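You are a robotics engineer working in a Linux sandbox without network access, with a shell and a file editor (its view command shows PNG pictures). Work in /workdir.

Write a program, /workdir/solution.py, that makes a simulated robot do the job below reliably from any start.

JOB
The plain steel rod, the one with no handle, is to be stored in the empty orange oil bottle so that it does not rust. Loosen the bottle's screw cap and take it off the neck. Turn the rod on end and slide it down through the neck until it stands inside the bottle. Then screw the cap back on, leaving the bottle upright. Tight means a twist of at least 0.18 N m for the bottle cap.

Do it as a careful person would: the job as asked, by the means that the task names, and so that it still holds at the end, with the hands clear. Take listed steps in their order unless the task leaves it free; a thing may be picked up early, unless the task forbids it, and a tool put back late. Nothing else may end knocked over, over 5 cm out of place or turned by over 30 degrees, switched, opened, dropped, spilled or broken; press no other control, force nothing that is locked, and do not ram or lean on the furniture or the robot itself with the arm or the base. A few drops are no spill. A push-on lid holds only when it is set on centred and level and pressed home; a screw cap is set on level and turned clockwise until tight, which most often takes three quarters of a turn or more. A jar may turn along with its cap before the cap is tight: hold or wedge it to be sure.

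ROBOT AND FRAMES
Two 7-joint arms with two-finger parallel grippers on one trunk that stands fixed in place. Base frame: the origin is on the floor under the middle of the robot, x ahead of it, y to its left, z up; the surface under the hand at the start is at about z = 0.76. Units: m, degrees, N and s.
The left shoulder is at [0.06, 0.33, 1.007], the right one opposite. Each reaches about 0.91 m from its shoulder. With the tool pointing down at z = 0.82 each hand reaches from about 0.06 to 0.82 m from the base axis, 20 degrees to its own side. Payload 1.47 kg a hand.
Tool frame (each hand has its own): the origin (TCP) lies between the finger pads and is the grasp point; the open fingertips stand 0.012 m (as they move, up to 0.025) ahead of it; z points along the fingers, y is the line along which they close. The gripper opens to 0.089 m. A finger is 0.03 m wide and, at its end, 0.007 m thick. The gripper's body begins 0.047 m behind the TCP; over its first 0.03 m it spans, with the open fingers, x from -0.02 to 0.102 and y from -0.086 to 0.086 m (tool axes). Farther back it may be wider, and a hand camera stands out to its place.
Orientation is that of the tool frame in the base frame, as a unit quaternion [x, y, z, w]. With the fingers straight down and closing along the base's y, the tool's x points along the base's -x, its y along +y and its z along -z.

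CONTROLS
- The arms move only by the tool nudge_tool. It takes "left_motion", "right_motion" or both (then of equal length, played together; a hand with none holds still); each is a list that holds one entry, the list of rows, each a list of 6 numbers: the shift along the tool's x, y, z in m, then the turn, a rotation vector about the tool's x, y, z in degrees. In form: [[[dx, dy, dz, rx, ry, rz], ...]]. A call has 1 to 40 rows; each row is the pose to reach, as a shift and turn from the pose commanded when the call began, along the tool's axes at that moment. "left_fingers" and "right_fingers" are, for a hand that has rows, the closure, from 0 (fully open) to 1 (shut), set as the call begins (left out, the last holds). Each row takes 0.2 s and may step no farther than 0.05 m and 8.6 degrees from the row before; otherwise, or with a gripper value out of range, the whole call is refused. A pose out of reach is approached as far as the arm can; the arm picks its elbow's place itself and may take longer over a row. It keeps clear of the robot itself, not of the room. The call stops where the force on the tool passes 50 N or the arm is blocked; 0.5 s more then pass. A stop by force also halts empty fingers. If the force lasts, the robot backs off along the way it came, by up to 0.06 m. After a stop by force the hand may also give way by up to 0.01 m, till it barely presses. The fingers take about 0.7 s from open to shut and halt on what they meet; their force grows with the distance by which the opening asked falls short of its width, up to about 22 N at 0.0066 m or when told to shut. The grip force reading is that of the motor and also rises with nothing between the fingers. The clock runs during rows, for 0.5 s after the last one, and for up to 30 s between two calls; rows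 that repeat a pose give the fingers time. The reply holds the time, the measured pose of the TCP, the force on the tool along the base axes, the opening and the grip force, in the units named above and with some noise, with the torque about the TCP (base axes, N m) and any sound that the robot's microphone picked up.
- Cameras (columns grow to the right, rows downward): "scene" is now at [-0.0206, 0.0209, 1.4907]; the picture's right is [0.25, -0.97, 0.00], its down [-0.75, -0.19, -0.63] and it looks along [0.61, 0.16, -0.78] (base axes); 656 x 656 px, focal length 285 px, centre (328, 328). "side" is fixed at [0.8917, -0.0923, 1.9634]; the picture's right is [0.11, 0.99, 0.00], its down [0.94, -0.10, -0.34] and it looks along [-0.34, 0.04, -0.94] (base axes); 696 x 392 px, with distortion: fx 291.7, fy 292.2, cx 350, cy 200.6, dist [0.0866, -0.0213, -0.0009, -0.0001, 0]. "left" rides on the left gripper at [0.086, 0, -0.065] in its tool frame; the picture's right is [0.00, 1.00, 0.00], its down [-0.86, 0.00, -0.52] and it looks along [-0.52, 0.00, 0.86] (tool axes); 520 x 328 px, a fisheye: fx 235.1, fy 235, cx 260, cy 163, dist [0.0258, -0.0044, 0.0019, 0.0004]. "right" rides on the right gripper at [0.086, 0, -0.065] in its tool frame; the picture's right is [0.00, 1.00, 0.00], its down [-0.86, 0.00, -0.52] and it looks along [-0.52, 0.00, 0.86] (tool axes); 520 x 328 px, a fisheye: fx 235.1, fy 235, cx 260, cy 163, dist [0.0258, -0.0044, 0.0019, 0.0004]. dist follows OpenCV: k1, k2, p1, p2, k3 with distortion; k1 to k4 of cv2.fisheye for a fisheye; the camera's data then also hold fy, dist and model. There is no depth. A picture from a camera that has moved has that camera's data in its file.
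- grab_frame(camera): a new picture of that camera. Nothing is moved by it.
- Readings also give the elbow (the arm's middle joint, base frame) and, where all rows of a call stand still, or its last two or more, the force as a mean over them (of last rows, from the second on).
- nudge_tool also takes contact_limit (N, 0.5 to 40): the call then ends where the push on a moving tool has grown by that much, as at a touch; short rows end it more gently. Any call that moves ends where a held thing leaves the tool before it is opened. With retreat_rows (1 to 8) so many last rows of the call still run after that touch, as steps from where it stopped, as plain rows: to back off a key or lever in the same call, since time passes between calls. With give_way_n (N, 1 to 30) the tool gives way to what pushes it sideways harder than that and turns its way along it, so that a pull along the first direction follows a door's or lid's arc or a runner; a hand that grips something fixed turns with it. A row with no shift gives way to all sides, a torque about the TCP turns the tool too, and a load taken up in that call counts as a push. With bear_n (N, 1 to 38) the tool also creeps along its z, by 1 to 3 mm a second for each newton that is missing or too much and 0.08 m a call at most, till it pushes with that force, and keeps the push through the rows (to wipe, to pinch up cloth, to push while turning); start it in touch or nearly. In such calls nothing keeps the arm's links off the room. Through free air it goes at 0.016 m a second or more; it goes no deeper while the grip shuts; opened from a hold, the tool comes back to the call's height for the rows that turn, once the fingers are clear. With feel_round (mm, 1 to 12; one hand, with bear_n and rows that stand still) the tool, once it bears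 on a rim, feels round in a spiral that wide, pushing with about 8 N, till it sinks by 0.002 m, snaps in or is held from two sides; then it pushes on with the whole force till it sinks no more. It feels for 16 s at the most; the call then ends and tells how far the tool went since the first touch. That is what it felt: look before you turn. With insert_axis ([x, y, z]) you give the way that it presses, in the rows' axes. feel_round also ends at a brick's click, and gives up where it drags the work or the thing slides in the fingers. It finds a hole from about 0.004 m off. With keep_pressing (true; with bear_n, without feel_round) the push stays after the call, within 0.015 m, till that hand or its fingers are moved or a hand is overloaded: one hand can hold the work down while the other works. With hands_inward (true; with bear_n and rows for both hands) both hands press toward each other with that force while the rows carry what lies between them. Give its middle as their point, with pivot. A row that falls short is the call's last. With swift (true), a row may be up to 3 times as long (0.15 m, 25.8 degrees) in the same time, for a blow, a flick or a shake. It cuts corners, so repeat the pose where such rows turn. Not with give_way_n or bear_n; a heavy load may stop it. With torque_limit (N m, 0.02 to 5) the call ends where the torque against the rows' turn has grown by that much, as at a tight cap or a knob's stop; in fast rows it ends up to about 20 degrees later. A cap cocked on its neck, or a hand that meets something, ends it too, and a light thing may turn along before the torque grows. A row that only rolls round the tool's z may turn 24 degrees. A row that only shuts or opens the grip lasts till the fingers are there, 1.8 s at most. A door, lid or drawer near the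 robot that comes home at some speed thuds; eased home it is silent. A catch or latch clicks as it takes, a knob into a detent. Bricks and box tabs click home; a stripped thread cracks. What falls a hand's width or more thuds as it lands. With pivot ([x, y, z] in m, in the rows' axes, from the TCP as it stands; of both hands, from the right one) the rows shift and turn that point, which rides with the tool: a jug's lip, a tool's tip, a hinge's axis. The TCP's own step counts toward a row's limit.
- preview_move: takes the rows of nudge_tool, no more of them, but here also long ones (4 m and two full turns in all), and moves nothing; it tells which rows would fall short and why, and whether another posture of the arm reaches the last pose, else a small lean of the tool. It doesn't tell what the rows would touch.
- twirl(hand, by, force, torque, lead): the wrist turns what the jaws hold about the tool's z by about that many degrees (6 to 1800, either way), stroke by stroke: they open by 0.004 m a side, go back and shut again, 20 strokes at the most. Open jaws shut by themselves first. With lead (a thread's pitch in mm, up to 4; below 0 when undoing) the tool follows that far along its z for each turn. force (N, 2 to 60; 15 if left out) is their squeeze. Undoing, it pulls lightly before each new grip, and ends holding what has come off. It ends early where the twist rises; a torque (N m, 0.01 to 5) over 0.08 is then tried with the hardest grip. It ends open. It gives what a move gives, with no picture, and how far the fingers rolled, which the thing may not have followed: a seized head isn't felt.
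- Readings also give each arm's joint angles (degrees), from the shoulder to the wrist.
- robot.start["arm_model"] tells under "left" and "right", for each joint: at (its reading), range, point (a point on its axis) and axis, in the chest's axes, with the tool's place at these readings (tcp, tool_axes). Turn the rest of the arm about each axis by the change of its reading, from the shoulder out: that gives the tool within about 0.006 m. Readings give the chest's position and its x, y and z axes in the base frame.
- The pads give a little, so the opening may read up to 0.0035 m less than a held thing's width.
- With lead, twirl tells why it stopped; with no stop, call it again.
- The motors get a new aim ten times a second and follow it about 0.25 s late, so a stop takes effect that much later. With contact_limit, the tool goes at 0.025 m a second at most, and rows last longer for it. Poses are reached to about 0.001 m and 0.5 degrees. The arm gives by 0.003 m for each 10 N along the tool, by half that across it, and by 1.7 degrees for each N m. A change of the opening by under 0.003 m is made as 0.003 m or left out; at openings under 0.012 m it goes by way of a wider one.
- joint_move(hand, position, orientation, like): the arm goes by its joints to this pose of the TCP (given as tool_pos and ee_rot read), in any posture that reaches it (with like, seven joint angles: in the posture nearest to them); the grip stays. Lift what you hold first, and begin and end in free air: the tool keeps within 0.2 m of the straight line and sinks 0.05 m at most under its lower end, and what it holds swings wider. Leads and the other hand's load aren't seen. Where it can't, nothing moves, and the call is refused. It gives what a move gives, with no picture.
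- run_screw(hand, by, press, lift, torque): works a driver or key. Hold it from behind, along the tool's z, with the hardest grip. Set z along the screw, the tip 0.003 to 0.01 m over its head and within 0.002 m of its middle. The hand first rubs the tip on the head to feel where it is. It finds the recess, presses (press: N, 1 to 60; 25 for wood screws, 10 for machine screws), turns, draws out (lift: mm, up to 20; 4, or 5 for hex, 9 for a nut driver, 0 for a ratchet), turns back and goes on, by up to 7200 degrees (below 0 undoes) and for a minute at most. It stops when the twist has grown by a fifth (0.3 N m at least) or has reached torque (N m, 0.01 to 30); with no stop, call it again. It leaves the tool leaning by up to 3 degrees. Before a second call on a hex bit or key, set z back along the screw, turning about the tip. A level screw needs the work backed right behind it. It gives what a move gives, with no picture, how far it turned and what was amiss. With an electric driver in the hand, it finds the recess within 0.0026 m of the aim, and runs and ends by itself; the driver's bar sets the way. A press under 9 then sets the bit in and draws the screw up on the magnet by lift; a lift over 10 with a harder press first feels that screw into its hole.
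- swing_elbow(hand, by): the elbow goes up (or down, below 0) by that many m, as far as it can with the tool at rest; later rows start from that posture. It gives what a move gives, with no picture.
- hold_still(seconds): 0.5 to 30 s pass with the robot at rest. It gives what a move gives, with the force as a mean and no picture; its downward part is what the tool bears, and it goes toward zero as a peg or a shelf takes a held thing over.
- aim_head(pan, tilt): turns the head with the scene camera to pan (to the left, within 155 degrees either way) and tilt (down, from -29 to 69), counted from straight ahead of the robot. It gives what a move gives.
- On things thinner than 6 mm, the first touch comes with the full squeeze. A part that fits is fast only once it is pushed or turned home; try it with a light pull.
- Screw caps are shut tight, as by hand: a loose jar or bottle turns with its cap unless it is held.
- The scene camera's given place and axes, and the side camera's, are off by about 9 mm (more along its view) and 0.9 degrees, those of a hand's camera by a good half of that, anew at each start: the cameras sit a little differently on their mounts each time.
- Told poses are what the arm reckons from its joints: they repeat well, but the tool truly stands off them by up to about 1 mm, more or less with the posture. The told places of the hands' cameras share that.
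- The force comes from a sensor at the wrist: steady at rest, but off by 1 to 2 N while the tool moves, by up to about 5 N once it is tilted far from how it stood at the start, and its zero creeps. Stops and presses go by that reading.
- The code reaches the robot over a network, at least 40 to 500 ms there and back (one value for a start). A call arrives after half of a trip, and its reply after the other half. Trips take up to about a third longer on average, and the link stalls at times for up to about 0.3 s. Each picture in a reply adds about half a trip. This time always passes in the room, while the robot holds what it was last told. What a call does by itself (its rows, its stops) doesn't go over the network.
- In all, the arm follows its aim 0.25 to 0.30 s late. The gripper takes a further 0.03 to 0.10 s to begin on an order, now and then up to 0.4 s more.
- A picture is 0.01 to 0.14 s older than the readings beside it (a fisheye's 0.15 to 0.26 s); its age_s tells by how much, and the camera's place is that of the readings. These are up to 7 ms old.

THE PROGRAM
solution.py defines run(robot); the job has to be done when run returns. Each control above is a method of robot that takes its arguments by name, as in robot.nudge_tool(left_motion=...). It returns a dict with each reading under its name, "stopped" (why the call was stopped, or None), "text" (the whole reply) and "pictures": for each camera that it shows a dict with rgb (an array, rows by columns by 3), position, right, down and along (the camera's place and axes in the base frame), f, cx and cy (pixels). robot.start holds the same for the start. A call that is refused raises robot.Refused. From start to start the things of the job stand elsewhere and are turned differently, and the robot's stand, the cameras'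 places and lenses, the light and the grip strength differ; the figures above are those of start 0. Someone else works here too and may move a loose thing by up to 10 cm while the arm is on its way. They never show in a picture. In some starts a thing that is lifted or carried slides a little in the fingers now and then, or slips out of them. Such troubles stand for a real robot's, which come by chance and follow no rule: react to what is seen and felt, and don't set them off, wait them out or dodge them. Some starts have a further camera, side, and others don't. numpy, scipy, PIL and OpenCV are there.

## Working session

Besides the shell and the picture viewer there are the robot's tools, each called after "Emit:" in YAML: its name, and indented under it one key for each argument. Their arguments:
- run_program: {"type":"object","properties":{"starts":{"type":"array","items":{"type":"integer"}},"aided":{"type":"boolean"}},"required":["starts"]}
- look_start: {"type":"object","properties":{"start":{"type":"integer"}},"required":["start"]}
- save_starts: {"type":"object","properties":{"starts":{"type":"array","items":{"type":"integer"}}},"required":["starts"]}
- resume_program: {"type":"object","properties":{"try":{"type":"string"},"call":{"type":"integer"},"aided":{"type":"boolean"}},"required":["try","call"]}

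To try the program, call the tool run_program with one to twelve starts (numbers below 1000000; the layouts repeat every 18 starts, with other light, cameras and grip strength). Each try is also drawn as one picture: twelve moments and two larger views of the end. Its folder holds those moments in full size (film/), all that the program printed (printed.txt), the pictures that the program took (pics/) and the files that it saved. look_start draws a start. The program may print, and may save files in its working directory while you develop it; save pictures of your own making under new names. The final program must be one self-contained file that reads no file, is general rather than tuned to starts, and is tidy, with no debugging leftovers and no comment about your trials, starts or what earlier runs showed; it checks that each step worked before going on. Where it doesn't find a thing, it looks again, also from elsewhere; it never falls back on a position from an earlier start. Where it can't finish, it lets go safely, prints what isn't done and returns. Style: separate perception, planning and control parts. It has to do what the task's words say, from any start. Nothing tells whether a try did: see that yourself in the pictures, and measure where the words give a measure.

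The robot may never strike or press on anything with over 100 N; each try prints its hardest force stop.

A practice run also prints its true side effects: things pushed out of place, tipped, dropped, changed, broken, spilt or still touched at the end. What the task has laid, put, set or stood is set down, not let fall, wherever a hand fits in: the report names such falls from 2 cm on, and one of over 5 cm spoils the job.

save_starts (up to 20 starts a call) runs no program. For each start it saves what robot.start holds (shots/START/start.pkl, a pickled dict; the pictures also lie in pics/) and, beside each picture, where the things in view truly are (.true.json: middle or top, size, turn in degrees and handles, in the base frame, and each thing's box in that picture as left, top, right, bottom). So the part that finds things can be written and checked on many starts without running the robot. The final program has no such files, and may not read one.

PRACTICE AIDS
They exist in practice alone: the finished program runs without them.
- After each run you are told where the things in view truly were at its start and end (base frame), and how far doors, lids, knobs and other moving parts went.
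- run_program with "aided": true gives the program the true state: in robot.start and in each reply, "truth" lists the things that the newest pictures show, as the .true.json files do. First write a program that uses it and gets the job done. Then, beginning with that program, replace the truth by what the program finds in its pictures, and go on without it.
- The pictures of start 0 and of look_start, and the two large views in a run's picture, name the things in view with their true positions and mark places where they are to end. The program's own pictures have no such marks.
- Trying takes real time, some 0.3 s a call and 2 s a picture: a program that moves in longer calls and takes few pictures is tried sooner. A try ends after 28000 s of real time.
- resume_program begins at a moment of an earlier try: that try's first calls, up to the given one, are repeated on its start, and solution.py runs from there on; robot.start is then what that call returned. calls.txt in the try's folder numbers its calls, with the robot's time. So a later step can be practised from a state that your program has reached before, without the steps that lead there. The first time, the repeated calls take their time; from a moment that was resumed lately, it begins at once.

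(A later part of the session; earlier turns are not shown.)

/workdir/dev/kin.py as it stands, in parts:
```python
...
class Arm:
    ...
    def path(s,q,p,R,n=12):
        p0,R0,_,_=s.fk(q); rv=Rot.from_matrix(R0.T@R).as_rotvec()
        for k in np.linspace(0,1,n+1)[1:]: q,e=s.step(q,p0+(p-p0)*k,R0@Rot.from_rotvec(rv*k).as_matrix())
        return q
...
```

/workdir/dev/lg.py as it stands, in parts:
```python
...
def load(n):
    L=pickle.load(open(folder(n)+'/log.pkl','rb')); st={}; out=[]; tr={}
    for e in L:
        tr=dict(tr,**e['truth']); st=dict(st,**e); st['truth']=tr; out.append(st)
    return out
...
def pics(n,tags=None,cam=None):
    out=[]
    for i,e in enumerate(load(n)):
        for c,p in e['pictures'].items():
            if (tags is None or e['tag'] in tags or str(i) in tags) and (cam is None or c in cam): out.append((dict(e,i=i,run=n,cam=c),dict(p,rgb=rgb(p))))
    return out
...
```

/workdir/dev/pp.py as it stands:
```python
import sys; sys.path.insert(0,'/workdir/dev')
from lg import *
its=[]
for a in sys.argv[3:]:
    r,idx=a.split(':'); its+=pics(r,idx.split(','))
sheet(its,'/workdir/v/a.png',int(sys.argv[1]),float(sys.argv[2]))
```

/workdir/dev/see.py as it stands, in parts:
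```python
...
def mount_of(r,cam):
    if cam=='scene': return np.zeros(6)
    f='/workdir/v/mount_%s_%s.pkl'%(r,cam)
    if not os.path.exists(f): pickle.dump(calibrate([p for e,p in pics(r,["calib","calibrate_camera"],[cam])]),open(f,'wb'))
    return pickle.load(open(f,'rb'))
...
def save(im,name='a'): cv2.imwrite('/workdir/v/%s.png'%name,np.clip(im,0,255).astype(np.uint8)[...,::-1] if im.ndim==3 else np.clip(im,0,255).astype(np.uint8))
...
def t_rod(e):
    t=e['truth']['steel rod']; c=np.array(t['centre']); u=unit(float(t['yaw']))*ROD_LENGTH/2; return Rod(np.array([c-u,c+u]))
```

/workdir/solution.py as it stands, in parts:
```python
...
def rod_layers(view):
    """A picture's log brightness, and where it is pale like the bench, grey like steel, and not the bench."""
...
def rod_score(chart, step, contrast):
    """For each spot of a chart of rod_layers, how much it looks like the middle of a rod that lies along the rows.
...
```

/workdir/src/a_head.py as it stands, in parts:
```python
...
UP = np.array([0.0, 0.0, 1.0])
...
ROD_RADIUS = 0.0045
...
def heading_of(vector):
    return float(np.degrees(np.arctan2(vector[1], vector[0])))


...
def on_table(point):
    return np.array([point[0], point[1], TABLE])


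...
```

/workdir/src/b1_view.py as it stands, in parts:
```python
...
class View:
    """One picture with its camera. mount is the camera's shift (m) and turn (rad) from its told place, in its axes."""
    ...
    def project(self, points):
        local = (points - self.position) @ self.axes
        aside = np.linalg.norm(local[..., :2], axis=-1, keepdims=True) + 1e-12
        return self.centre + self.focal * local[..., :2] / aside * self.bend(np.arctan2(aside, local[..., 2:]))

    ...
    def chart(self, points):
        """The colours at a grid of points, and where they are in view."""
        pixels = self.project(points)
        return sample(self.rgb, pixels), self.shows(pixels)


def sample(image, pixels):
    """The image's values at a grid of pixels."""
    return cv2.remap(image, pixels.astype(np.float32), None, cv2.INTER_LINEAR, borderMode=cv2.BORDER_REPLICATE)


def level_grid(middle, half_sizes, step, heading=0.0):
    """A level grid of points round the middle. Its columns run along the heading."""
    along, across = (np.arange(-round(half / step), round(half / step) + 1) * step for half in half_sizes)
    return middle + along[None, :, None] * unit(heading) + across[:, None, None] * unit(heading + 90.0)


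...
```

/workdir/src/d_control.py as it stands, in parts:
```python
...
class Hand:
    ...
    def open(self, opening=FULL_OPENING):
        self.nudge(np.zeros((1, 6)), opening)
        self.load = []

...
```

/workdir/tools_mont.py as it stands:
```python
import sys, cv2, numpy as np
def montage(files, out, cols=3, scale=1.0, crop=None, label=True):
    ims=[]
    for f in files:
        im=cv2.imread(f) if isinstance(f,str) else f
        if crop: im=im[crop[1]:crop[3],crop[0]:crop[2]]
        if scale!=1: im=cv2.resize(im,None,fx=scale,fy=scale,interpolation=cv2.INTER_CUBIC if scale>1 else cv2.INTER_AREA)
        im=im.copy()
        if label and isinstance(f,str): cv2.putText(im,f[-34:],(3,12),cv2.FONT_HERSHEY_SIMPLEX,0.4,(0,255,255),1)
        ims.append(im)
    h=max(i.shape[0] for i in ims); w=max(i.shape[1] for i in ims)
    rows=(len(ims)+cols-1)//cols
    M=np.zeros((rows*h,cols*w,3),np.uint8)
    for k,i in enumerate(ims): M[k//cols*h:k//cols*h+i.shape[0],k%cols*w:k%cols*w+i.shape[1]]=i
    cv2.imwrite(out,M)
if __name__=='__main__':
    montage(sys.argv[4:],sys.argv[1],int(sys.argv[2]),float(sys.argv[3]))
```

Emit:
run_program:
  starts: [4,5,6,7]
  aided: true

```text
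start 4: the program ran to its end; ended at 758 s after 381 calls; force stops 0; side effects: none; picture: runs/016_start4/film.png
truly, at the start (base frame, m): oil bottle middle [0.349, -0.047, 0.865], turned -39.0 degrees; steel rod middle [0.415, -0.272, 0.765], turned 1.0 degrees; tool stand middle [0.956, -0.199, 0.786], turned 90.0 degrees; bottle cap middle [0.349, -0.047, 0.964], turned -39.0 degrees
truly, at the end (base frame, m): oil bottle middle [0.349, -0.046, 0.865], turned -39.0 degrees; steel rod middle [0.373, -0.206, 0.765], turned -18.0 degrees; tool stand middle [0.956, -0.199, 0.786], turned 90.0 degrees; insulating tape middle [0.555, 0.42, 0.769], turned 90.0 degrees; spirit pad tin middle [0.562, 0.335, 0.769], turned 90.0 degrees; bottle cap middle [0.38, 0.133, 0.77], turned -105.0 degrees; tape roll middle [0.66, 0.285, 0.783], turned 90.0 degrees; red meter lead middle [0.67, -0.335, 0.773]; black meter lead middle [0.649, -0.266, 0.773]
truly, parts that move: carton flap turns from 0 (shut) to 150 (open) degrees: -0 at the start, -0 to -0 on the way, -0 at the end; meter power key slides from 0 (shut) to 2 (open) mm: -0 at the start, -0 to -0 on the way, -0 at the end
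While trying to put the rod in: it found no way there; nothing moved.
While trying to put the rod in: what the right hand held has slipped out.
While trying to put the rod in: the rod is not where it lay.
While trying to put the rod in: what the right hand held has slipped out.
While trying to put the rod in: the rod is not where it lay.
While trying to put the rod in: the rod is not where it lay.
While trying to put the rod in: the rod is not where it lay.
While trying to put the rod in: the rod is not where it lay.
While trying to put the rod in: the rod is not where it lay.
While trying to put the rod in: the rod is not where it lay.
Not done: put the rod in; screw the cap back on; put the bottle back as it stood; clear the hands

start 5: the program ran to its end; ended at 501 s after 210 calls; force stops 0; side effects: none; picture: runs/016_start5/film.png
truly, at the start (base frame, m): oil bottle middle [0.441, 0.265, 0.865], turned -96.0 degrees; steel rod middle [0.344, -0.287, 0.765], turned -149.0 degrees; tool stand middle [0.957, -0.249, 0.786], turned 90.0 degrees; bottle cap middle [0.441, 0.265, 0.964], turned -96.0 degrees; insulating tape middle [0.555, 0.37, 0.769], turned 90.0 degrees; spirit pad tin middle [0.562, 0.285, 0.769], turned 90.0 degrees
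truly, at the end (base frame, m): oil bottle middle [0.442, 0.266, 0.865], turned -97.0 degrees; steel rod middle [0.442, 0.254, 0.85], turned 81.0 degrees; tool stand middle [0.957, -0.249, 0.786], turned 90.0 degrees; bottle cap middle [0.442, 0.266, 0.964], turned 45.0 degrees; insulating tape middle [0.555, 0.37, 0.769], turned 90.0 degrees; black meter lead middle [0.649, -0.316, 0.773]; spirit pad tin middle [0.562, 0.285, 0.769], turned 90.0 degrees; red meter lead middle [0.67, -0.385, 0.773]; fan rotor middle [0.696, 0.456, 0.777], turned 155.0 degrees
truly, parts that move: iron mains switch turns from -12 (shut) to 12 (open) degrees: -12 at the start, -12 to -12 on the way, -12 at the end; carton flap turns from 0 (shut) to 150 (open) degrees: -0 at the start, -0 to -0 on the way, -0 at the end
While trying to put the rod in: the rod is not where it lay.
The rod is in the bottle, and the cap is tight.

start 6: the program ran to its end; ended at 541 s after 213 calls; force stops 0; side effects: none; picture: runs/016_start6/film.png
truly, at the start (base frame, m): oil bottle middle [0.473, -0.034, 0.865], turned -1.0 degrees; steel rod middle [0.389, -0.257, 0.765], turned 107.0 degrees; tool stand middle [1.006, -0.199, 0.786], turned 90.0 degrees; bottle cap middle [0.473, -0.034, 0.964], turned -1.0 degrees; green battery middle [0.63, -0.048, 0.775], turned 95.0 degrees; black meter lead middle [0.699, -0.266, 0.773]
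truly, at the end (base frame, m): oil bottle middle [0.474, -0.033, 0.865], turned -1.0 degrees; steel rod middle [0.462, -0.029, 0.85], turned -11.0 degrees; tool stand middle [1.006, -0.199, 0.786], turned 90.0 degrees; insulating tape middle [0.605, 0.42, 0.769], turned 90.0 degrees; spirit pad tin middle [0.612, 0.335, 0.769], turned 90.0 degrees; bottle cap middle [0.474, -0.033, 0.964], turned -88.0 degrees
truly, parts that move: meter power key slides from 0 (shut) to 2 (open) mm: -0 at the start, -0 to -0 on the way, -0 at the end
The rod is in the bottle, and the cap is tight.

start 7: the program ran to its end; ended at 277 s after 134 calls; force stops 0; side effects: none; picture: runs/016_start7/film.png
truly, at the start (base frame, m): oil bottle middle [0.388, -0.147, 0.865], turned 101.0 degrees; steel rod middle [0.278, -0.079, 0.765], turned -88.0 degrees; tool stand middle [0.957, -0.299, 0.786], turned 90.0 degrees; bottle cap middle [0.388, -0.147, 0.964], turned 101.0 degrees; spirit pad tin middle [0.562, 0.235, 0.769], turned 90.0 degrees; green battery middle [0.58, -0.148, 0.775], turned 95.0 degrees; tape roll middle [0.66, 0.185, 0.783], turned 90.0 degrees; insulating tape middle [0.555, 0.32, 0.769], turned 90.0 degrees; yellow screwdriver middle [0.65, -0.073, 0.767], turned 102.0 degrees
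truly, at the end (base frame, m): oil bottle middle [0.388, -0.147, 0.865], turned 101.0 degrees; steel rod middle [0.278, -0.079, 0.765], turned -88.0 degrees; tool stand middle [0.957, -0.299, 0.786], turned 90.0 degrees; bottle cap middle [0.388, -0.147, 0.964], turned 101.0 degrees; insulating tape middle [0.555, 0.32, 0.769], turned 90.0 degrees; spirit pad tin middle [0.562, 0.235, 0.769], turned 90.0 degrees; black meter lead middle [0.649, -0.366, 0.773]; red meter lead middle [0.67, -0.435, 0.773]; fan rotor middle [0.696, 0.406, 0.777], turned 155.0 degrees
truly, parts that move: iron mains switch turns from -12 (shut) to 12 (open) degrees: -12 at the start, -12 to -12 on the way, -12 at the end; meter power key slides from 0 (shut) to 2 (open) mm: -0 at the start, -0 to -0 on the way, -0 at the end
While trying to find the things: the bottle can't be made out from above.
While trying to find the things: the bottle can't be made out from above.
Not done: find the things; take the cap off; put the rod in; screw the cap back on; put the bottle back as it stood; clear the hands
```

```bash
cd /workdir; grep -n "" runs/016_start4/log.txt | cut -c1-220 | sed -n 25,130p
```

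```text
25:[150]      #74 parking_spot: [0.38   0.1341 0.76  ] | 
26:[163]      feel left True short by [ 0.4 -0.4  5.9] [0.6 0.7 0.1]
27:[166] #79 release_bottle
28:[169] #81 is_capped
29:[176]      #85 refind_bottle: at [ 0.35  -0.046] h141 err [ 1.1 -0.2] 0.2 | again 0.97 
30:[176]      #85 find_mouth: err [ 0.8 -0.7] | rim 1.00 dr 0.09 hollow 0.31 
31:[176] #85 store_rod
32:[178]      #88 refind_bottle: at [ 0.35  -0.046] h141 err [0.8 0. ] 0.2 | again 0.97 
33:[186] #90 let_go
34:[196] #96 clear_hands
35:[210] #101 store_rod
36:[217]      #105 refind_bottle: at [ 0.35  -0.046] h140 err [ 0.7 -0.3] -0.6 | again 0.94 
37:[227]      #111 align: [-0.0125 -0.0038 -0.0058  0.0043  0.0156  0.0078] | align 1.00 
38:[227] #111 take_rod
39:[229] #112 reach_over_rod
40:[234]      #115 find_rod: at [[0.328, -0.275], [0.501, -0.271]] err along -0.6 across -0.6 turn 0.3 | score 0.90 ends 2.00 widths 11.1 11.5 
41:[234]      #115 best_rod_end: 0 | 
42:[242]      #119 find_rod: at [[0.328, -0.274], [0.501, -0.27]] err along -0.8 across -0.1 turn 0.3 | score 1.00 ends 1.68 widths 9.5 10.5 
43:[248]      #123 find_rod: at [[0.329, -0.274], [0.502, -0.27]] err along 0.4 across 0.4 turn 0.3 | score 1.00 ends 1.41 widths 8.8 11.4 
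44:[252]      feel right True short by [0.1 0.3 3.6] [0.6 0.  1.1]
45:[255]      shut right 0.0101 27.6
46:[257]    reply nudge_tool ['stopped in row 8 (right hand): the held thing left the tool; the commanded pose is now the measured ']
47:[257] FAIL in take_rod what the right hand held has slipped out | cap {'centre': [0.38, 0.133, 0.77], 'yaw': -105.0, 'tilt': 0, 'foot_top_z': [0.76, 0.78], 'seen': 256.9} rod {'centre': [0.413, -0.277, 0.765], 'yaw': 
48:[257] #127 let_go
49:[267] #133 clear_hands
50:[274] #136 store_rod
51:[282]      #140 refind_bottle: at [ 0.35  -0.047] h141 err [ 0.7 -0.6] -0.4 | again 0.94 
52:[290]      #145 align: [-0.0109 -0.0051 -0.0056  0.0024  0.0135  0.0057] | align 1.00 
53:[290] #145 take_rod
54:[292] #146 reach_over_rod
55:[296]      #149 find_rod: at [[0.499, -0.274], [0.326, -0.281]] err along -0.2 across -0.7 turn 179.2 | score 0.86 ends 1.34 widths 12.1 11.9 
56:[296]      #149 best_rod_end: 0 | 
57:[308]      #152 find_rod: at [[0.326, -0.281], [0.499, -0.272]] err along -0.2 across 0.6 turn 0.0 | score 0.96 ends 1.54 widths 8.5 11.3 
58:[313]      #155 find_rod: NONE | score 0.29 
59:[313] FAIL in take_rod the rod is not where it lay | cap {'centre': [0.38, 0.133, 0.77], 'yaw': -105.0, 'tilt': 0, 'foot_top_z': [0.76, 0.78], 'seen': 296.1} rod {'centre': [0.379, -0.21, 0.765], 'yaw': -18.0, 'tilt':
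60:[313] #155 let_go
61:[323] #161 clear_hands
62:[332] #165 store_rod
63:[338]      #168 refind_bottle: at [ 0.35  -0.047] h140 err [ 0.8 -0.5] -0.6 | again 0.94 
64:[347]      #173 align: [-0.0123 -0.0059 -0.0063  0.0019  0.0154  0.0066] | align 1.00 
65:[347] #173 take_rod
66:[348] #174 reach_over_rod
67:[353]      #177 find_rod: at [[0.301, -0.185], [0.466, -0.237]] err along 5.0 across 0.6 turn 0.5 | score 0.87 ends 1.29 widths 11.4 11.3 
68:[353]      #177 best_rod_end: 0 | 
69:[361]      #181 find_rod: at [[0.296, -0.183], [0.461, -0.236]] err along -0.5 across 0.6 turn 0.2 | score 1.00 ends 1.62 widths 11.0 8.9 
70:[366]      #184 find_rod: at [[0.298, -0.183], [0.463, -0.236]] err along 1.3 across 0.6 turn 0.2 | score 0.99 ends 1.28 widths 10.5 8.7 
71:[371]      feel right True short by [-0.  -0.1  3.3] [0.  0.2 0.8]
72:[373]      shut right 0.0101 27.6
73:[376]    reply nudge_tool ['stopped in row 10 (right hand): the held thing left the tool; the commanded pose is now the measured']
74:[376] FAIL in take_rod what the right hand held has slipped out | cap {'centre': [0.38, 0.133, 0.77], 'yaw': -105.0, 'tilt': 0, 'foot_top_z': [0.76, 0.78], 'seen': 375.8} rod {'centre': [0.373, -0.206, 0.765], 'yaw': 
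75:[376] #188 let_go
76:[386] #194 clear_hands
77:[394] #198 store_rod
78:[402]      #202 refind_bottle: at [ 0.35  -0.046] h140 err [ 0.6 -0.5] -0.6 | again 0.92 
79:[411]      #207 align: [-0.0137 -0.0048 -0.0061  0.0029  0.0171  0.0067] | align 1.00 
80:[411] #207 take_rod
81:[412] #208 reach_over_rod
82:[417]      #212 find_rod: at [[0.455, -0.234], [0.291, -0.179]] err along 0.1 across -0.3 turn 179.5 | score 0.82 ends 1.52 widths 11.6 12.2 
83:[417]      #212 best_rod_end: 0 | 
84:[432]      #217 find_rod: at [[0.291, -0.179], [0.456, -0.233]] err along 0.6 across 0.2 turn -0.0 | score 0.92 ends 1.34 widths 12.4 8.5 
85:[437]      #220 find_rod: at [[0.324, -0.199], [0.487, -0.255]] err along 37.1 across -9.7 turn -1.0 | score 0.67 ends 1.58 widths 9.8 9.7 
86:[437] FAIL in take_rod the rod is not where it lay | cap {'centre': [0.38, 0.133, 0.77], 'yaw': -105.0, 'tilt': 0, 'foot_top_z': [0.76, 0.78], 'seen': 432.5} rod {'centre': [0.373, -0.206, 0.765], 'yaw': -18.0, 'tilt'
87:[437] #220 let_go
88:[447] #226 clear_hands
89:[456] #230 store_rod
90:[464]      #234 refind_bottle: at [ 0.35  -0.047] h140 err [ 0.6 -0.5] -0.6 | again 0.94 
91:[473]      #239 align: [-0.0115 -0.0045 -0.0064  0.0034  0.0143  0.0072] | align 1.00 
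92:[473] #239 take_rod
93:[474] #240 reach_over_rod
94:[478]      #243 find_rod: at [[0.455, -0.234], [0.291, -0.179]] err along 0.1 across -0.1 turn 179.5 | score 0.88 ends 1.71 widths 11.1 11.6 
95:[478]      #243 best_rod_end: 0 | 
96:[493]      #247 find_rod: at [[0.291, -0.18], [0.456, -0.233]] err along 0.6 across -0.1 turn -0.0 | score 0.85 ends 1.56 widths 12.6 8.7 
97:[497]      #250 find_rod: at [[0.285, -0.184], [0.448, -0.242]] err along -4.3 across -8.8 turn -1.2 | score 0.69 ends 1.46 widths 11.3 9.4 
98:[497] FAIL in take_rod the rod is not where it lay | cap {'centre': [0.38, 0.133, 0.77], 'yaw': -105.0, 'tilt': 0, 'foot_top_z': [0.76, 0.78], 'seen': 492.9} rod {'centre': [0.373, -0.206, 0.765], 'yaw': -18.0, 'tilt'
99:[497] #250 let_go
100:[508] #256 clear_hands
101:[517] #260 store_rod
102:[524]      #264 refind_bottle: at [ 0.35  -0.046] h141 err [ 0.5 -0.3] -0.3 | again 0.93 
103:[533]      #269 align: [-0.0125 -0.005  -0.0056  0.0024  0.0156  0.0063] | align 1.00 
104:[533] #269 take_rod
105:[535] #270 reach_over_rod
106:[540]      #274 find_rod: at [[0.455, -0.233], [0.291, -0.179]] err along -0.4 across -0.1 turn 179.5 | score 0.93 ends 1.81 widths 11.2 11.8 
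107:[540]      #274 best_rod_end: 0 | 
108:[554]      #278 find_rod: at [[0.454, -0.236], [0.291, -0.178]] err along -0.1 across -1.4 turn 178.5 | score 0.88 ends 1.55 widths 11.2 12.1 
109:[558]      #281 find_rod: at [[0.484, -0.252], [0.32, -0.197]] err along 33.6 across -8.9 turn 179.5 | score 0.69 ends 1.43 widths 10.9 12.6 
110:[558] FAIL in take_rod the rod is not where it lay | cap {'centre': [0.38, 0.133, 0.77], 'yaw': -105.0, 'tilt': 0, 'foot_top_z': [0.76, 0.78], 'seen': 554.2} rod {'centre': [0.373, -0.206, 0.765], 'yaw': -18.0, 'tilt
111:[558] #281 let_go
112:[569] #287 clear_hands
113:[577] #290 store_rod
114:[584]      #294 refind_bottle: at [ 0.349 -0.046] h141 err [ 0.5 -0.4] -0.5 | again 0.94 
115:[593]      #299 align: [-0.0118 -0.005  -0.0057  0.0025  0.0147  0.0073] | align 1.00 
116:[593] #299 take_rod
117:[595] #300 reach_over_rod
118:[600]      #304 find_rod: at [[0.455, -0.234], [0.291, -0.179]] err along 0.4 across -0.4 turn 179.5 | score 0.86 ends 1.73 widths 11.1 11.5 
119:[600]      #304 best_rod_end: 0 | 
120:[615]      #308 find_rod: at [[0.291, -0.18], [0.456, -0.233]] err along 0.4 across -0.4 turn -0.0 | score 0.87 ends 1.75 widths 12.3 8.9 
121:[619]      #311 find_rod: at [[0.287, -0.186], [0.451, -0.241]] err along -1.1 across -8.4 turn -0.8 | score 0.69 ends 1.21 widths 11.0 8.9 
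122:[619] FAIL in take_rod the rod is not where it lay | cap {'centre': [0.38, 0.133, 0.77], 'yaw': -105.0, 'tilt': 0, 'foot_top_z': [0.76, 0.78], 'seen': 614.7} rod {'centre': [0.373, -0.206, 0.765], 'yaw': -18.0, 'tilt
123:[619] #311 let_go
124:[630] #317 clear_hands
125:[638] #320 store_rod
126:[645]      #324 refind_bottle: at [ 0.349 -0.047] h140 err [ 0.5 -0.6] -0.6 | again 0.95 
127:[654]      #329 align: [-0.0125 -0.0045 -0.0065  0.0033  0.016   0.008 ] | align 1.00 
128:[654] #329 take_rod
129:[655] #330 reach_over_rod
130:[660]      #333 find_rod: at [[0.455, -0.233], [0.291, -0.178]] err along 0.1 across 0.1 turn 179.5 | score 0.94 ends 1.83 widths 11.2 11.3 
```

```bash
cd /workdir && cut -c1-220 runs/016_start7/log.txt | head -70
```

```text
[12]      #6 find_bottle: at [ 0.401 -0.161] h98 err [ 13.4 -13.9] -3.2 | share 1.00 
[41]      #22 calibrate: [-0.0025  0.0012 -0.0021  0.0039  0.0055 -0.0038] | [174, 243, 279, 310, 110, 169, 163, 295, 272, 396] 0.9332227291580257 0.0002654991526072095 
[74]      #38 calibrate: [ 0.0016  0.0024  0.0047  0.0018  0.0024 -0.0011] | [166, 198, 276, 266, 101, 164, 165, 235, 184, 295] 0.953170731707317 0.00031707187203842914 
[83]      #41 find_rod: at [[0.278, -0.064], [0.281, -0.237]] err along 71.5 across -1.0 turn -1.2 | score 0.47 ends 1.29 widths 10.1 8.9 
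[83]      #41 plan_route: NONE | 
[95]      #45 find_bottle: at [ 0.402 -0.161] h98 err [ 13.6 -13.7] -3.1 | share 1.00 
[95]      #45 plan_route: NONE | 
[102]      #48 find_bottle: at [ 0.402 -0.161] h98 err [ 13.5 -13.7] -3.3 | share 1.00 
[102]      #48 plan_route: NONE | 
[109]      #51 find_bottle: at [ 0.402 -0.161] h97 err [ 13.6 -13.7] -3.8 | share 1.00 
[109]      #51 plan_route: NONE | 
[116]      #54 find_bottle: at [ 0.402 -0.161] h98 err [ 13.6 -13.8] -3.2 | share 1.00 
[116]      #54 plan_route: NONE | 
[124]      #57 find_bottle: at [ 0.402 -0.161] h98 err [ 13.7 -13.8] -3.0 | share 1.00 
[124] FAIL in measure_bottle the bottle can't be made out from above | cap {'centre': [0.388, -0.147, 0.964], 'yaw': 101.0, 'tilt': 0, 'foot_top_z': [0.954, 0.974], 'seen': 123.6} rod {'centre': [0.278, -0.079, 0.765], '
[124] #57 let_go
[134] #63 clear_hands
[144]      #70 find_bottle: at [ 0.401 -0.161] h97 err [ 13.5 -14. ] -4.4 | share 1.00 
[175]      #88 calibrate: [-0.0022  0.0013 -0.0024  0.0042  0.0056 -0.0035] | [176, 239, 277, 311, 113, 173, 167, 296, 275, 398] 0.9331958762886597 0.0003425876631546286 
[209]      #105 calibrate: [ 0.0014  0.0028  0.0046  0.0025  0.0024 -0.0007] | [165, 200, 275, 266, 102, 162, 164, 240, 188, 296] 0.9582118561710399 0.00030978977799562017 
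[218]      #108 find_rod: at [[0.277, 0.008], [0.28, -0.165]] err along -0.0 across 0.4 turn -1.0 | score 0.94 ends 0.93 widths 12.2 11.2 
[218]      #108 plan_route: NONE | 
[229]      #112 find_bottle: at [ 0.4  -0.16] h98 err [ 12.5 -13. ] -2.7 | share 0.62 
[229]      #112 plan_route: NONE | 
[238]      #116 find_bottle: at [ 0.4  -0.16] h98 err [ 12.4 -12.8] -2.9 | share 0.64 
[238]      #116 plan_route: NONE | 
[245]      #119 find_bottle: at [ 0.4  -0.16] h98 err [ 12.5 -12.9] -2.8 | share 0.62 
[245]      #119 plan_route: NONE | 
[252]      #122 find_bottle: at [ 0.401 -0.16 ] h98 err [ 12.6 -13. ] -2.7 | share 0.62 
[252]      #122 plan_route: NONE | 
[260]      #125 find_bottle: at [ 0.4  -0.16] h98 err [ 12.4 -12.9] -3.0 | share 0.63 
[260] FAIL in measure_bottle the bottle can't be made out from above | cap {'centre': [0.388, -0.147, 0.964], 'yaw': 101.0, 'tilt': 0, 'foot_top_z': [0.954, 0.974], 'seen': 259.9} rod {'centre': [0.278, -0.079, 0.765], '
[260] #125 let_go
[270] #131 clear_hands
```

```bash
cd /workdir && python3 dev/pp.py 3 1 16_4:184,220,250,217 16_7:41,108; cat dev/pl.py dev/see.py
```

```text
import sys,time; sys.path.insert(0,'/workdir/dev')
import see
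from see import *
for f in sorted(glob.glob('/workdir/src/[cd]*.py')): exec(compile(open(f).read(),f,'exec'))
class FakeRobot:
    def __init__(s,e): s.start=dict(e,arm_model=shot(0)['arm_model'])
def body_at(run,i):
    e=load(run)[i]; w=World(bottle=t_bottle(e)); return Body(FakeRobot(e),w)
def parts(sc,q):
    c,r=sc.arm.spheres(q[None],sc.opening,sc.load); c=c[0]
    print('joints',np.degrees(q).round(0),'kin',sc.arm.follow(q[None],sc.at[None])[1].round(2),'at',sc.at.round(3))
    print(' above',(c[:,2]-r-TABLE).round(2)); print(' trunk',gaps(c,r,sc.trunk).round(2)); print(' other',gaps(c,r,sc.other_arm).round(2)); print(' bottle',gaps(c,r,bottle_capsules(sc.bottle)).round(2))
    print(' self',(np.linalg.norm(c[8:,None]-c[None,:3],axis=-1)-r[8:,None]-r[:3]).min().round(3))
import glob,sys
sys.path.insert(0,'/workdir/dev')
from lg import *
DEBUG=False
for f in sorted(glob.glob('/workdir/src/[ab]*.py')): exec(compile(open(f).read(),f,'exec'))
np.set_printoptions(precision=4,suppress=True,linewidth=200)
def t_bottle(e):
    t=e['truth']['oil bottle']; return Bottle(np.array([*t['centre'][:2],0.76]),t['yaw'])
import os,pickle
def mount_of(r,cam):
    if cam=='scene': return np.zeros(6)
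    f='/workdir/v/mount_%s_%s.pkl'%(r,cam)
    if not os.path.exists(f): pickle.dump(calibrate([p for e,p in pics(r,["calib","calibrate_camera"],[cam])]),open(f,'wb'))
    return pickle.load(open(f,'rb'))
R12=['12_%d'%k for k in (2,4,5,6,7,8,9,10,11,12)]
def save(im,name='a'): cv2.imwrite('/workdir/v/%s.png'%name,np.clip(im,0,255).astype(np.uint8)[...,::-1] if im.ndim==3 else np.clip(im,0,255).astype(np.uint8))
def u8(im):
    im=np.clip(im,0,255).astype(np.uint8)
    return np.ascontiguousarray(im[...,::-1]) if im.ndim==3 else cv2.cvtColor(im,cv2.COLOR_GRAY2BGR)
import pickle,json
@functools.lru_cache(100)
def shot(n):
    st=pickle.load(open('/workdir/shots/%d/start.pkl'%n,'rb')); tr={}
    for f in glob.glob('/workdir/shots/%d/pics/*.true.json'%n):
        j=json.load(open(f)); j=j if isinstance(j,list) else j.get('things',j)
        for t in j: tr[t['name']]=t
    return dict(st,truth=tr)
SHOTS=[0]+list(range(2,18))
def t_rod(e):
    t=e['truth']['steel rod']; c=np.array(t['centre']); u=unit(float(t['yaw']))*ROD_LENGTH/2; return Rod(np.array([c-u,c+u]))
```

View /workdir/v/a.png

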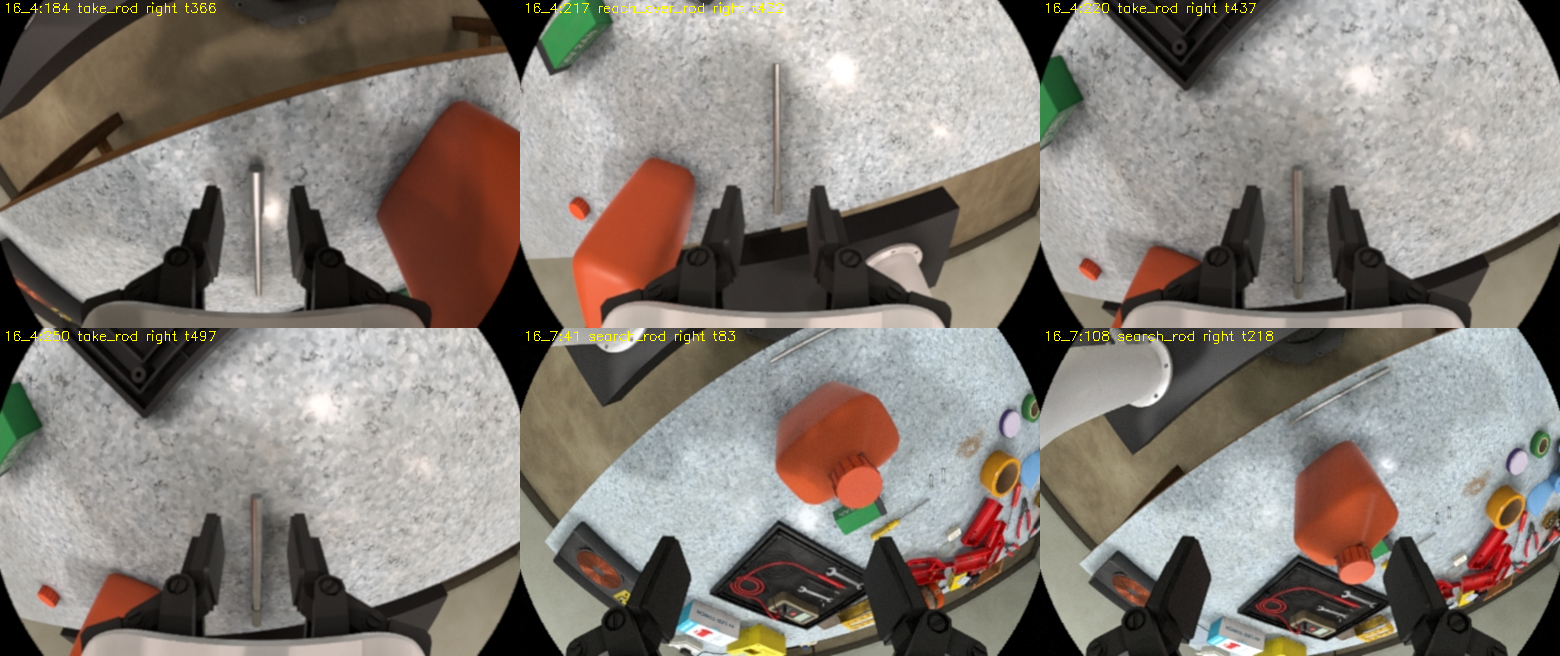

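```bash
cd /workdir && cat dev/lg.py dev/t_rod.py | head -80; cat > /tmp/d.py <<'E'
import sys; sys.path.insert(0,'/workdir/dev')
from see import *
L=load('16_4'); m=mount_of('16_4','right')
from lg import *
ims=[]
for i in (184,220,250,217):
    e=L[i]; p=dict(e['pictures']['right']); p['rgb']=cv2.imdecode(np.frombuffer(p['png'],np.uint8),1)
    v=View(p,m); r=t_rod(e); mid=on_table(r.ends.mean(0))+UP*ROD_RADIUS; h=heading_of(r.ends[1]-r.ends[0])
    lay=rod_layers(v); g=level_grid(mid,(0.11,0.025),0.0005,h)
    ch=sample(lay,v.project(g)); rgb=v.chart(g)[0]
    s1=rod_score(ch,0.0005,0.6); s2=rod_score(ch,0.0005,0.12)
    print(i, s1[:,220].round(2)[26:76:2]); print(s2[:,220].round(2)[26:76:2])
    ims.append(np.vstack([rgb,ch[...,1:]*255]))
save(cv2.resize(np.vstack([np.hstack(ims[:2]),np.hstack(ims[2:])]),None,fx=1.8,fy=1.8))
E
python3 /tmp/d.py
```

```text
import pickle,glob,sys,cv2,numpy as np,functools
sys.path.insert(0,'/workdir')
from tools_mont import montage
def folder(n):
    n=str(n)
    if '_' in n:
        a,b=n.split('_'); return '/workdir/runs/%03d_start%s'%(int(a),b)
    return sorted(glob.glob('/workdir/runs/%03d_*'%int(n)))[0]
@functools.lru_cache(8)
def load(n):
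    L=pickle.load(open(folder(n)+'/log.pkl','rb')); st={}; out=[]; tr={}
    for e in L:
        tr=dict(tr,**e['truth']); st=dict(st,**e); st['truth']=tr; out.append(st)
    return out
def rgb(p): return cv2.imdecode(np.frombuffer(p['png'],np.uint8),1)
def pics(n,tags=None,cam=None):
    out=[]
    for i,e in enumerate(load(n)):
        for c,p in e['pictures'].items():
            if (tags is None or e['tag'] in tags or str(i) in tags) and (cam is None or c in cam): out.append((dict(e,i=i,run=n,cam=c),dict(p,rgb=rgb(p))))
    return out
def sheet(items,out,cols=3,scale=1.0):
    ims=[]
    for e,p in items:
        im=cv2.resize(p['rgb'][...,::-1],None,fx=scale,fy=scale,interpolation=cv2.INTER_CUBIC if scale>1 else cv2.INTER_AREA); cv2.putText(im,'%s:%d %s %s t%.0f'%(e['run'],e['i'],e['tag'],e['cam'],e['t']),(3,12),0,0.45,(0,255,255),1); ims.append(im)
    montage(ims,out,cols)
if __name__=='__main__':
    sheet(sum([pics(r,None if sys.argv[2]=='all' else sys.argv[2].split(','),sys.argv[3].split(',')) for r in sys.argv[1].split(',')],[]),'/workdir/v/a.png',int(sys.argv[4]),float(sys.argv[5]))
import sys,io,contextlib; sys.path.insert(0,'/workdir/dev')
import see,time
from see import *
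from multiprocessing import Pool
see.DEBUG=True
def test(a):
    r,i,cam=a; e,p=pics(r,[str(i)],[cam])[0]; out=io.StringIO()
    with contextlib.redirect_stdout(out):
        rod=t_rod(e); v=View(p,mount_of(r,cam)); t=time.time(); u=(rod.ends[1]-rod.ends[0])/ROD_LENGTH; w=np.cross(UP,u)
        vis=v.shows(v.project(np.linspace(*rod.ends,20))).mean()
        print('%-5s %3s %-8s v%.1f'%(r,e.get('i'),e.get('tag'),vis),end=' ')
        if e['tag'] not in('rodnear','rodclose'): f=find_rod(v,v.on_level(v.centre-[0,60],.76),.28)
        else: f=find_rod(v,rod.ends.mean(0)*[1,1,0]+[.02,.01,.76],.1)
        if f is not None:
            flip=np.linalg.norm(f.ends[0]-rod.ends[0])>np.linalg.norm(f.ends[1]-rod.ends[0]); E=f.ends[::-1] if flip else f.ends
            print('FLIP' if flip else '', 'al %.0f ac %.0f %.0f'%(1000*(E[0]-rod.ends[0])@u,*(1000*(E-rod.ends)@w)),end='')
    return out.getvalue().replace('score ','').replace('widths ','')
if __name__=='__main__':
    cv2.setNumThreads(1)
    jobs=[(r,e['i'],e['cam']) for r in (sys.argv[3].split(',') if len(sys.argv)>3 else R12) for e,p in pics(r,sys.argv[1].split(','),sys.argv[2].split(','))]
    L=Pool(2).map(test,jobs)
    for k in range(0,len(L),2): print('%-75s| %s'%(L[k],L[k+1] if k+1<len(L) else ''))
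184 [0.   0.   0.02 0.05 0.17 0.26 0.19 0.   0.   0.   0.13 0.44 0.52 0.54 0.2  0.07 0.01 0.   0.   0.15 0.14 0.07 0.01 0.   0.  ]
[0.   0.01 0.1  0.2  0.61 0.83 0.59 0.   0.   0.01 0.35 0.89 0.94 0.99 0.53 0.22 0.04 0.   0.   0.49 0.44 0.29 0.04 0.   0.  ]
220 [0.03 0.11 0.19 0.23 0.22 0.02 0.   0.   0.01 0.05 0.09 0.11 0.11 0.08 0.05 0.03 0.02 0.03 0.07 0.06 0.03 0.02 0.03 0.02 0.  ]
[0.14 0.39 0.62 0.68 0.66 0.06 0.   0.   0.05 0.18 0.31 0.38 0.33 0.26 0.16 0.12 0.07 0.11 0.29 0.26 0.15 0.1  0.14 0.11 0.  ]
250 [0.03 0.09 0.18 0.24 0.25 0.08 0.   0.   0.01 0.06 0.09 0.1  0.14 0.1  0.04 0.02 0.02 0.02 0.04 0.08 0.03 0.01 0.03 0.03 0.  ]
[0.15 0.35 0.61 0.69 0.67 0.28 0.   0.   0.04 0.2  0.31 0.36 0.39 0.29 0.16 0.1  0.08 0.09 0.18 0.3  0.12 0.06 0.13 0.13 0.02]
217 [0.   0.03 0.04 0.19 0.26 0.08 0.03 0.01 0.   0.17 0.21 0.27 0.41 0.26 0.07 0.   0.   0.06 0.16 0.15 0.07 0.04 0.02 0.01 0.  ]
[0.   0.12 0.19 0.67 0.82 0.3  0.13 0.03 0.   0.49 0.56 0.67 0.95 0.78 0.25 0.02 0.   0.18 0.41 0.49 0.3  0.17 0.07 0.04 0.  ]
```

View /workdir/v/a.png

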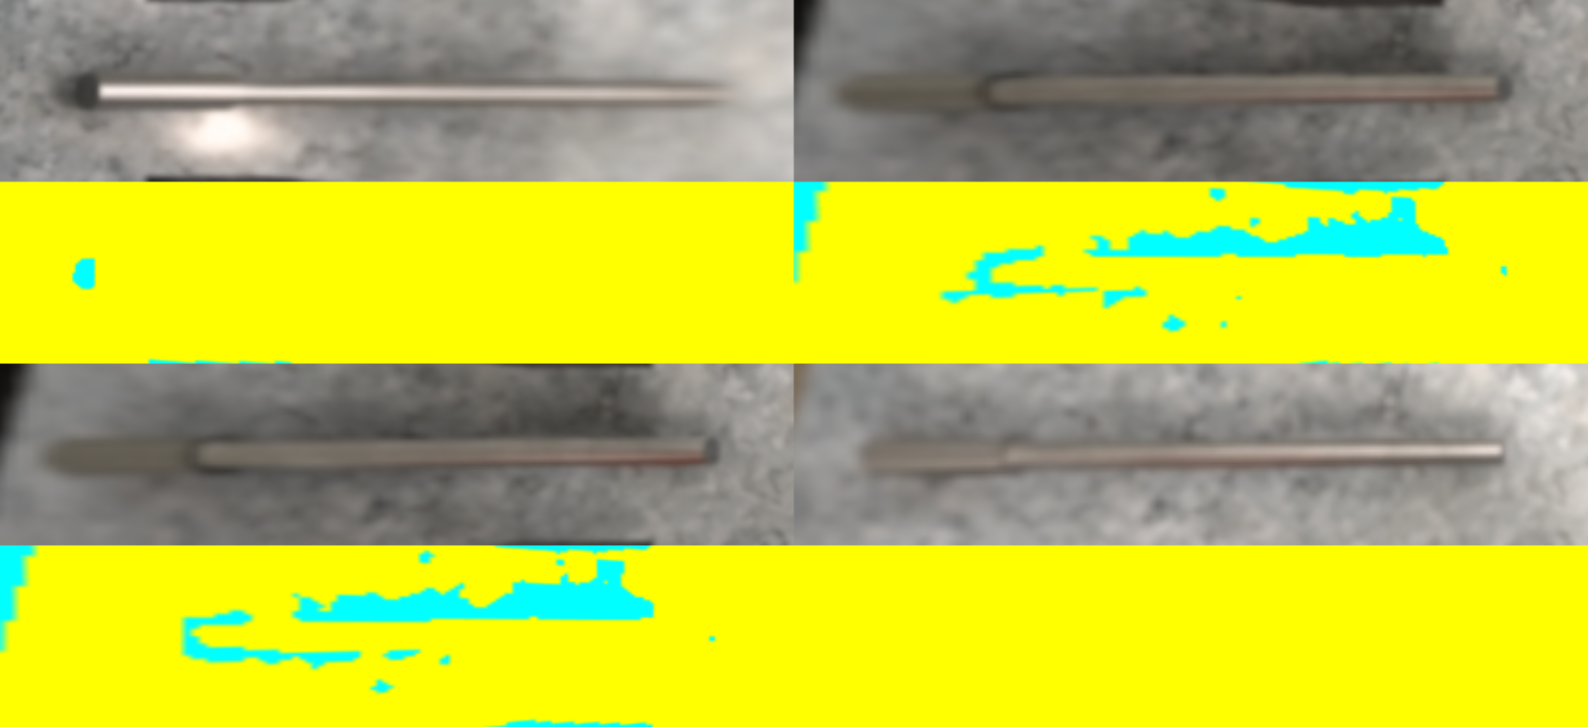

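```bash
cd /workdir && cat > /tmp/d.py <<'E'
import sys; sys.path.insert(0,'/workdir/dev')
from see import *
L=load('16_4')
for i in range(79,101):
    e=L[i]; print(i,e['call'],e['tag'],round(e['t']),np.round(e['left_tool_pos'],2),np.round(e['left_joint angles']),np.round(e['right_tool_pos'],2),np.round(e['right_joint angles']))
E
python3 /tmp/d.py; ls runs; cat > dev/mkrodset.py <<'E'
import sys; sys.path.insert(0,'/workdir/dev')
from see import *
out=[]
for f in sorted(glob.glob('/workdir/runs/0*/log.pkl')):
    d=f.split('/')[-2]; n=int(d[:3]); r='%d_%s'%(n,d.split('start')[1])
    if n<12: continue
    try: m=mount_of(r,'right')
    except Exception as ex: print(r,ex); continue
    if m is None: print(r,'no mount'); continue
    seen=set()
    for e,p in pics(r,['rodhigh','rodnear','rodclose','search_rod','reach_over_rod','take_rod'],['right']):
        if 'steel rod' not in e['truth']: continue
        rod=t_rod(e); key=(tuple(np.round(e['right_tool_pos'],2)),tuple(rod.ends.round(2).ravel()))
        if key in seen or abs(e['truth']['steel rod']['centre'][2]-.765)>.003: continue
        seen.add(key); p=dict(p); p.pop('png')
        out.append(dict(run=r,i=e['i'],tag=e['tag'],p=p,m=m,ends=rod.ends,tcp=np.array(e['right_tool_pos'])))
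pickle.dump(out,open('/workdir/v/rodset.pkl','wb')); print(len(out))
E
python3 dev/mkrodset.py
```

```text
79 nudge_tool set_cap_down 166 [0.38 0.13 0.86] [ 144.   20. -112.  144.   25.   47.   72.] [ 0.38 -0.07  0.89] [ 131.  -85. -108.  109.    2.   82. -109.]
80 nudge_tool release_bottle 167 [0.38 0.13 0.86] [ 144.   20. -112.  144.   25.   47.   72.] [ 0.38 -0.07  0.89] [ 131.  -85. -108.  109.    2.   82. -109.]
81 nudge_tool release_bottle 169 [0.38 0.13 0.86] [ 144.   20. -112.  144.   25.   47.   72.] [ 0.45 -0.13  0.88] [ 135.  -87. -108.   87.    1.   99. -108.]
82 nudge_tool measure_bottle 174 [ 0.35 -0.04  1.06] [ 140.   22. -101.  102.   22.   82.   95.] [ 0.45 -0.13  0.88] [ 135.  -87. -108.   87.    1.   99. -108.]
83 nudge_tool measure_bottle 175 [ 0.35 -0.05  1.06] [137.  22. -99. 101.  22.  83.  95.] [ 0.45 -0.13  0.88] [ 135.  -87. -108.   87.    1.   99. -108.]
84 hold_still measure_bottle 176 [ 0.35 -0.05  1.06] [137.  22. -99. 101.  22.  83.  95.] [ 0.45 -0.13  0.88] [ 135.  -87. -108.   87.    1.   99. -108.]
85 grab_frame measure_bottle 176 [ 0.35 -0.05  1.06] [137.  22. -99. 101.  22.  83.  95.] [ 0.45 -0.13  0.88] [ 135.  -87. -108.   87.    1.   99. -108.]
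86 nudge_tool measure_bottle 177 [ 0.35 -0.05  1.06] [137.  22. -98. 101.  22.  83.  95.] [ 0.45 -0.13  0.88] [ 135.  -87. -108.   87.    1.   99. -108.]
87 hold_still measure_bottle 178 [ 0.35 -0.05  1.06] [137.  22. -98. 101.  22.  83.  95.] [ 0.45 -0.13  0.88] [ 135.  -87. -108.   87.    1.   99. -108.]
88 grab_frame measure_bottle 178 [ 0.35 -0.05  1.06] [137.  22. -98. 101.  22.  83.  95.] [ 0.45 -0.13  0.88] [ 135.  -87. -108.   87.    1.   99. -108.]
89 nudge_tool watch_neck 185 [0.38 0.42 1.09] [ 132.   31. -157.  123.   12.   86.   32.] [ 0.45 -0.13  0.88] [ 135.  -87. -108.   87.    1.   99. -108.]
90 nudge_tool watch_neck 186 [0.38 0.42 1.09] [ 132.   32. -157.  123.   12.   86.   32.] [ 0.45 -0.13  0.88] [ 135.  -87. -108.   87.    1.   99. -108.]
91 hold_still let_go 188 [0.38 0.42 1.09] [ 132.   32. -157.  123.   12.   86.   32.] [ 0.45 -0.13  0.88] [ 135.  -87. -108.   87.    1.   99. -108.]
92 hold_still let_go 190 [0.38 0.42 1.09] [ 132.   32. -157.  123.   12.   86.   32.] [ 0.45 -0.13  0.88] [ 135.  -87. -108.   87.    1.   99. -108.]
93 nudge_tool let_go 191 [0.38 0.42 1.09] [ 132.   32. -157.  123.   12.   86.   32.] [ 0.45 -0.13  0.88] [ 135.  -87. -108.   87.    1.   99. -108.]
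94 nudge_tool let_go 193 [0.38 0.42 1.17] [ 131.   27. -158.  106.   10.   99.   33.] [ 0.45 -0.13  0.88] [ 135.  -87. -108.   87.    1.   99. -108.]
95 nudge_tool let_go 194 [0.38 0.42 1.17] [ 131.   27. -158.  106.   10.   99.   33.] [ 0.45 -0.13  0.88] [ 135.  -87. -108.   87.    1.   99. -108.]
96 nudge_tool let_go 196 [0.38 0.42 1.17] [ 131.   27. -158.  106.   10.   99.   33.] [ 0.52 -0.18  0.89] [ 144.  -90. -108.   61.    2.  116. -108.]
97 nudge_tool clear_hands 198 [0.38 0.42 1.09] [ 133.   32. -157.  123.   12.   86.   32.] [ 0.52 -0.18  0.89] [ 144.  -90. -108.   61.    2.  116. -108.]
98 joint_move clear_hands 202 [0.38 0.42 1.09] [ 60. -52. -45. 120. -34.  99. -79.] [ 0.52 -0.18  0.89] [ 144.  -90. -108.   61.    2.  116. -108.]
99 nudge_tool clear_hands 207 [0.38 0.42 1.09] [ 60. -52. -45. 120. -34.  99. -79.] [ 0.38 -0.42  1.09] [  65.  -55.  -46.  119.  -37.  103. -116.]
100 nudge_tool clear_hands 208 [0.38 0.42 1.09] [ 60. -52. -45. 120. -34.  99. -79.] [ 0.38 -0.42  1.09] [  65.  -55.  -46.  120.  -37.  103. -116.]
002_start0
003_start0
004_start0
005_start0
006_start0
007_start0
008_start0
009_start0
009_start2
010_start0
011_start2
011_start3
012_start10
012_start11
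012_start12
012_start2
012_start4
012_start5
012_start6
012_start7
012_start8
012_start9
013_start3
014_start3
015_start0
015_start2
015_start4
015_start5
016_start4
016_start5
016_start6
016_start7
13_3 need at least one array to concatenate
121
numpy/_core/fromnumeric.py:3860: RuntimeWarning: Mean of empty slice.
  return _methods._mean(a, axis=axis, dtype=dtype,
numpy/_core/_methods.py:144: RuntimeWarning: invalid value encountered in scalar divide
  ret = ret.dtype.type(ret / rcount)
```

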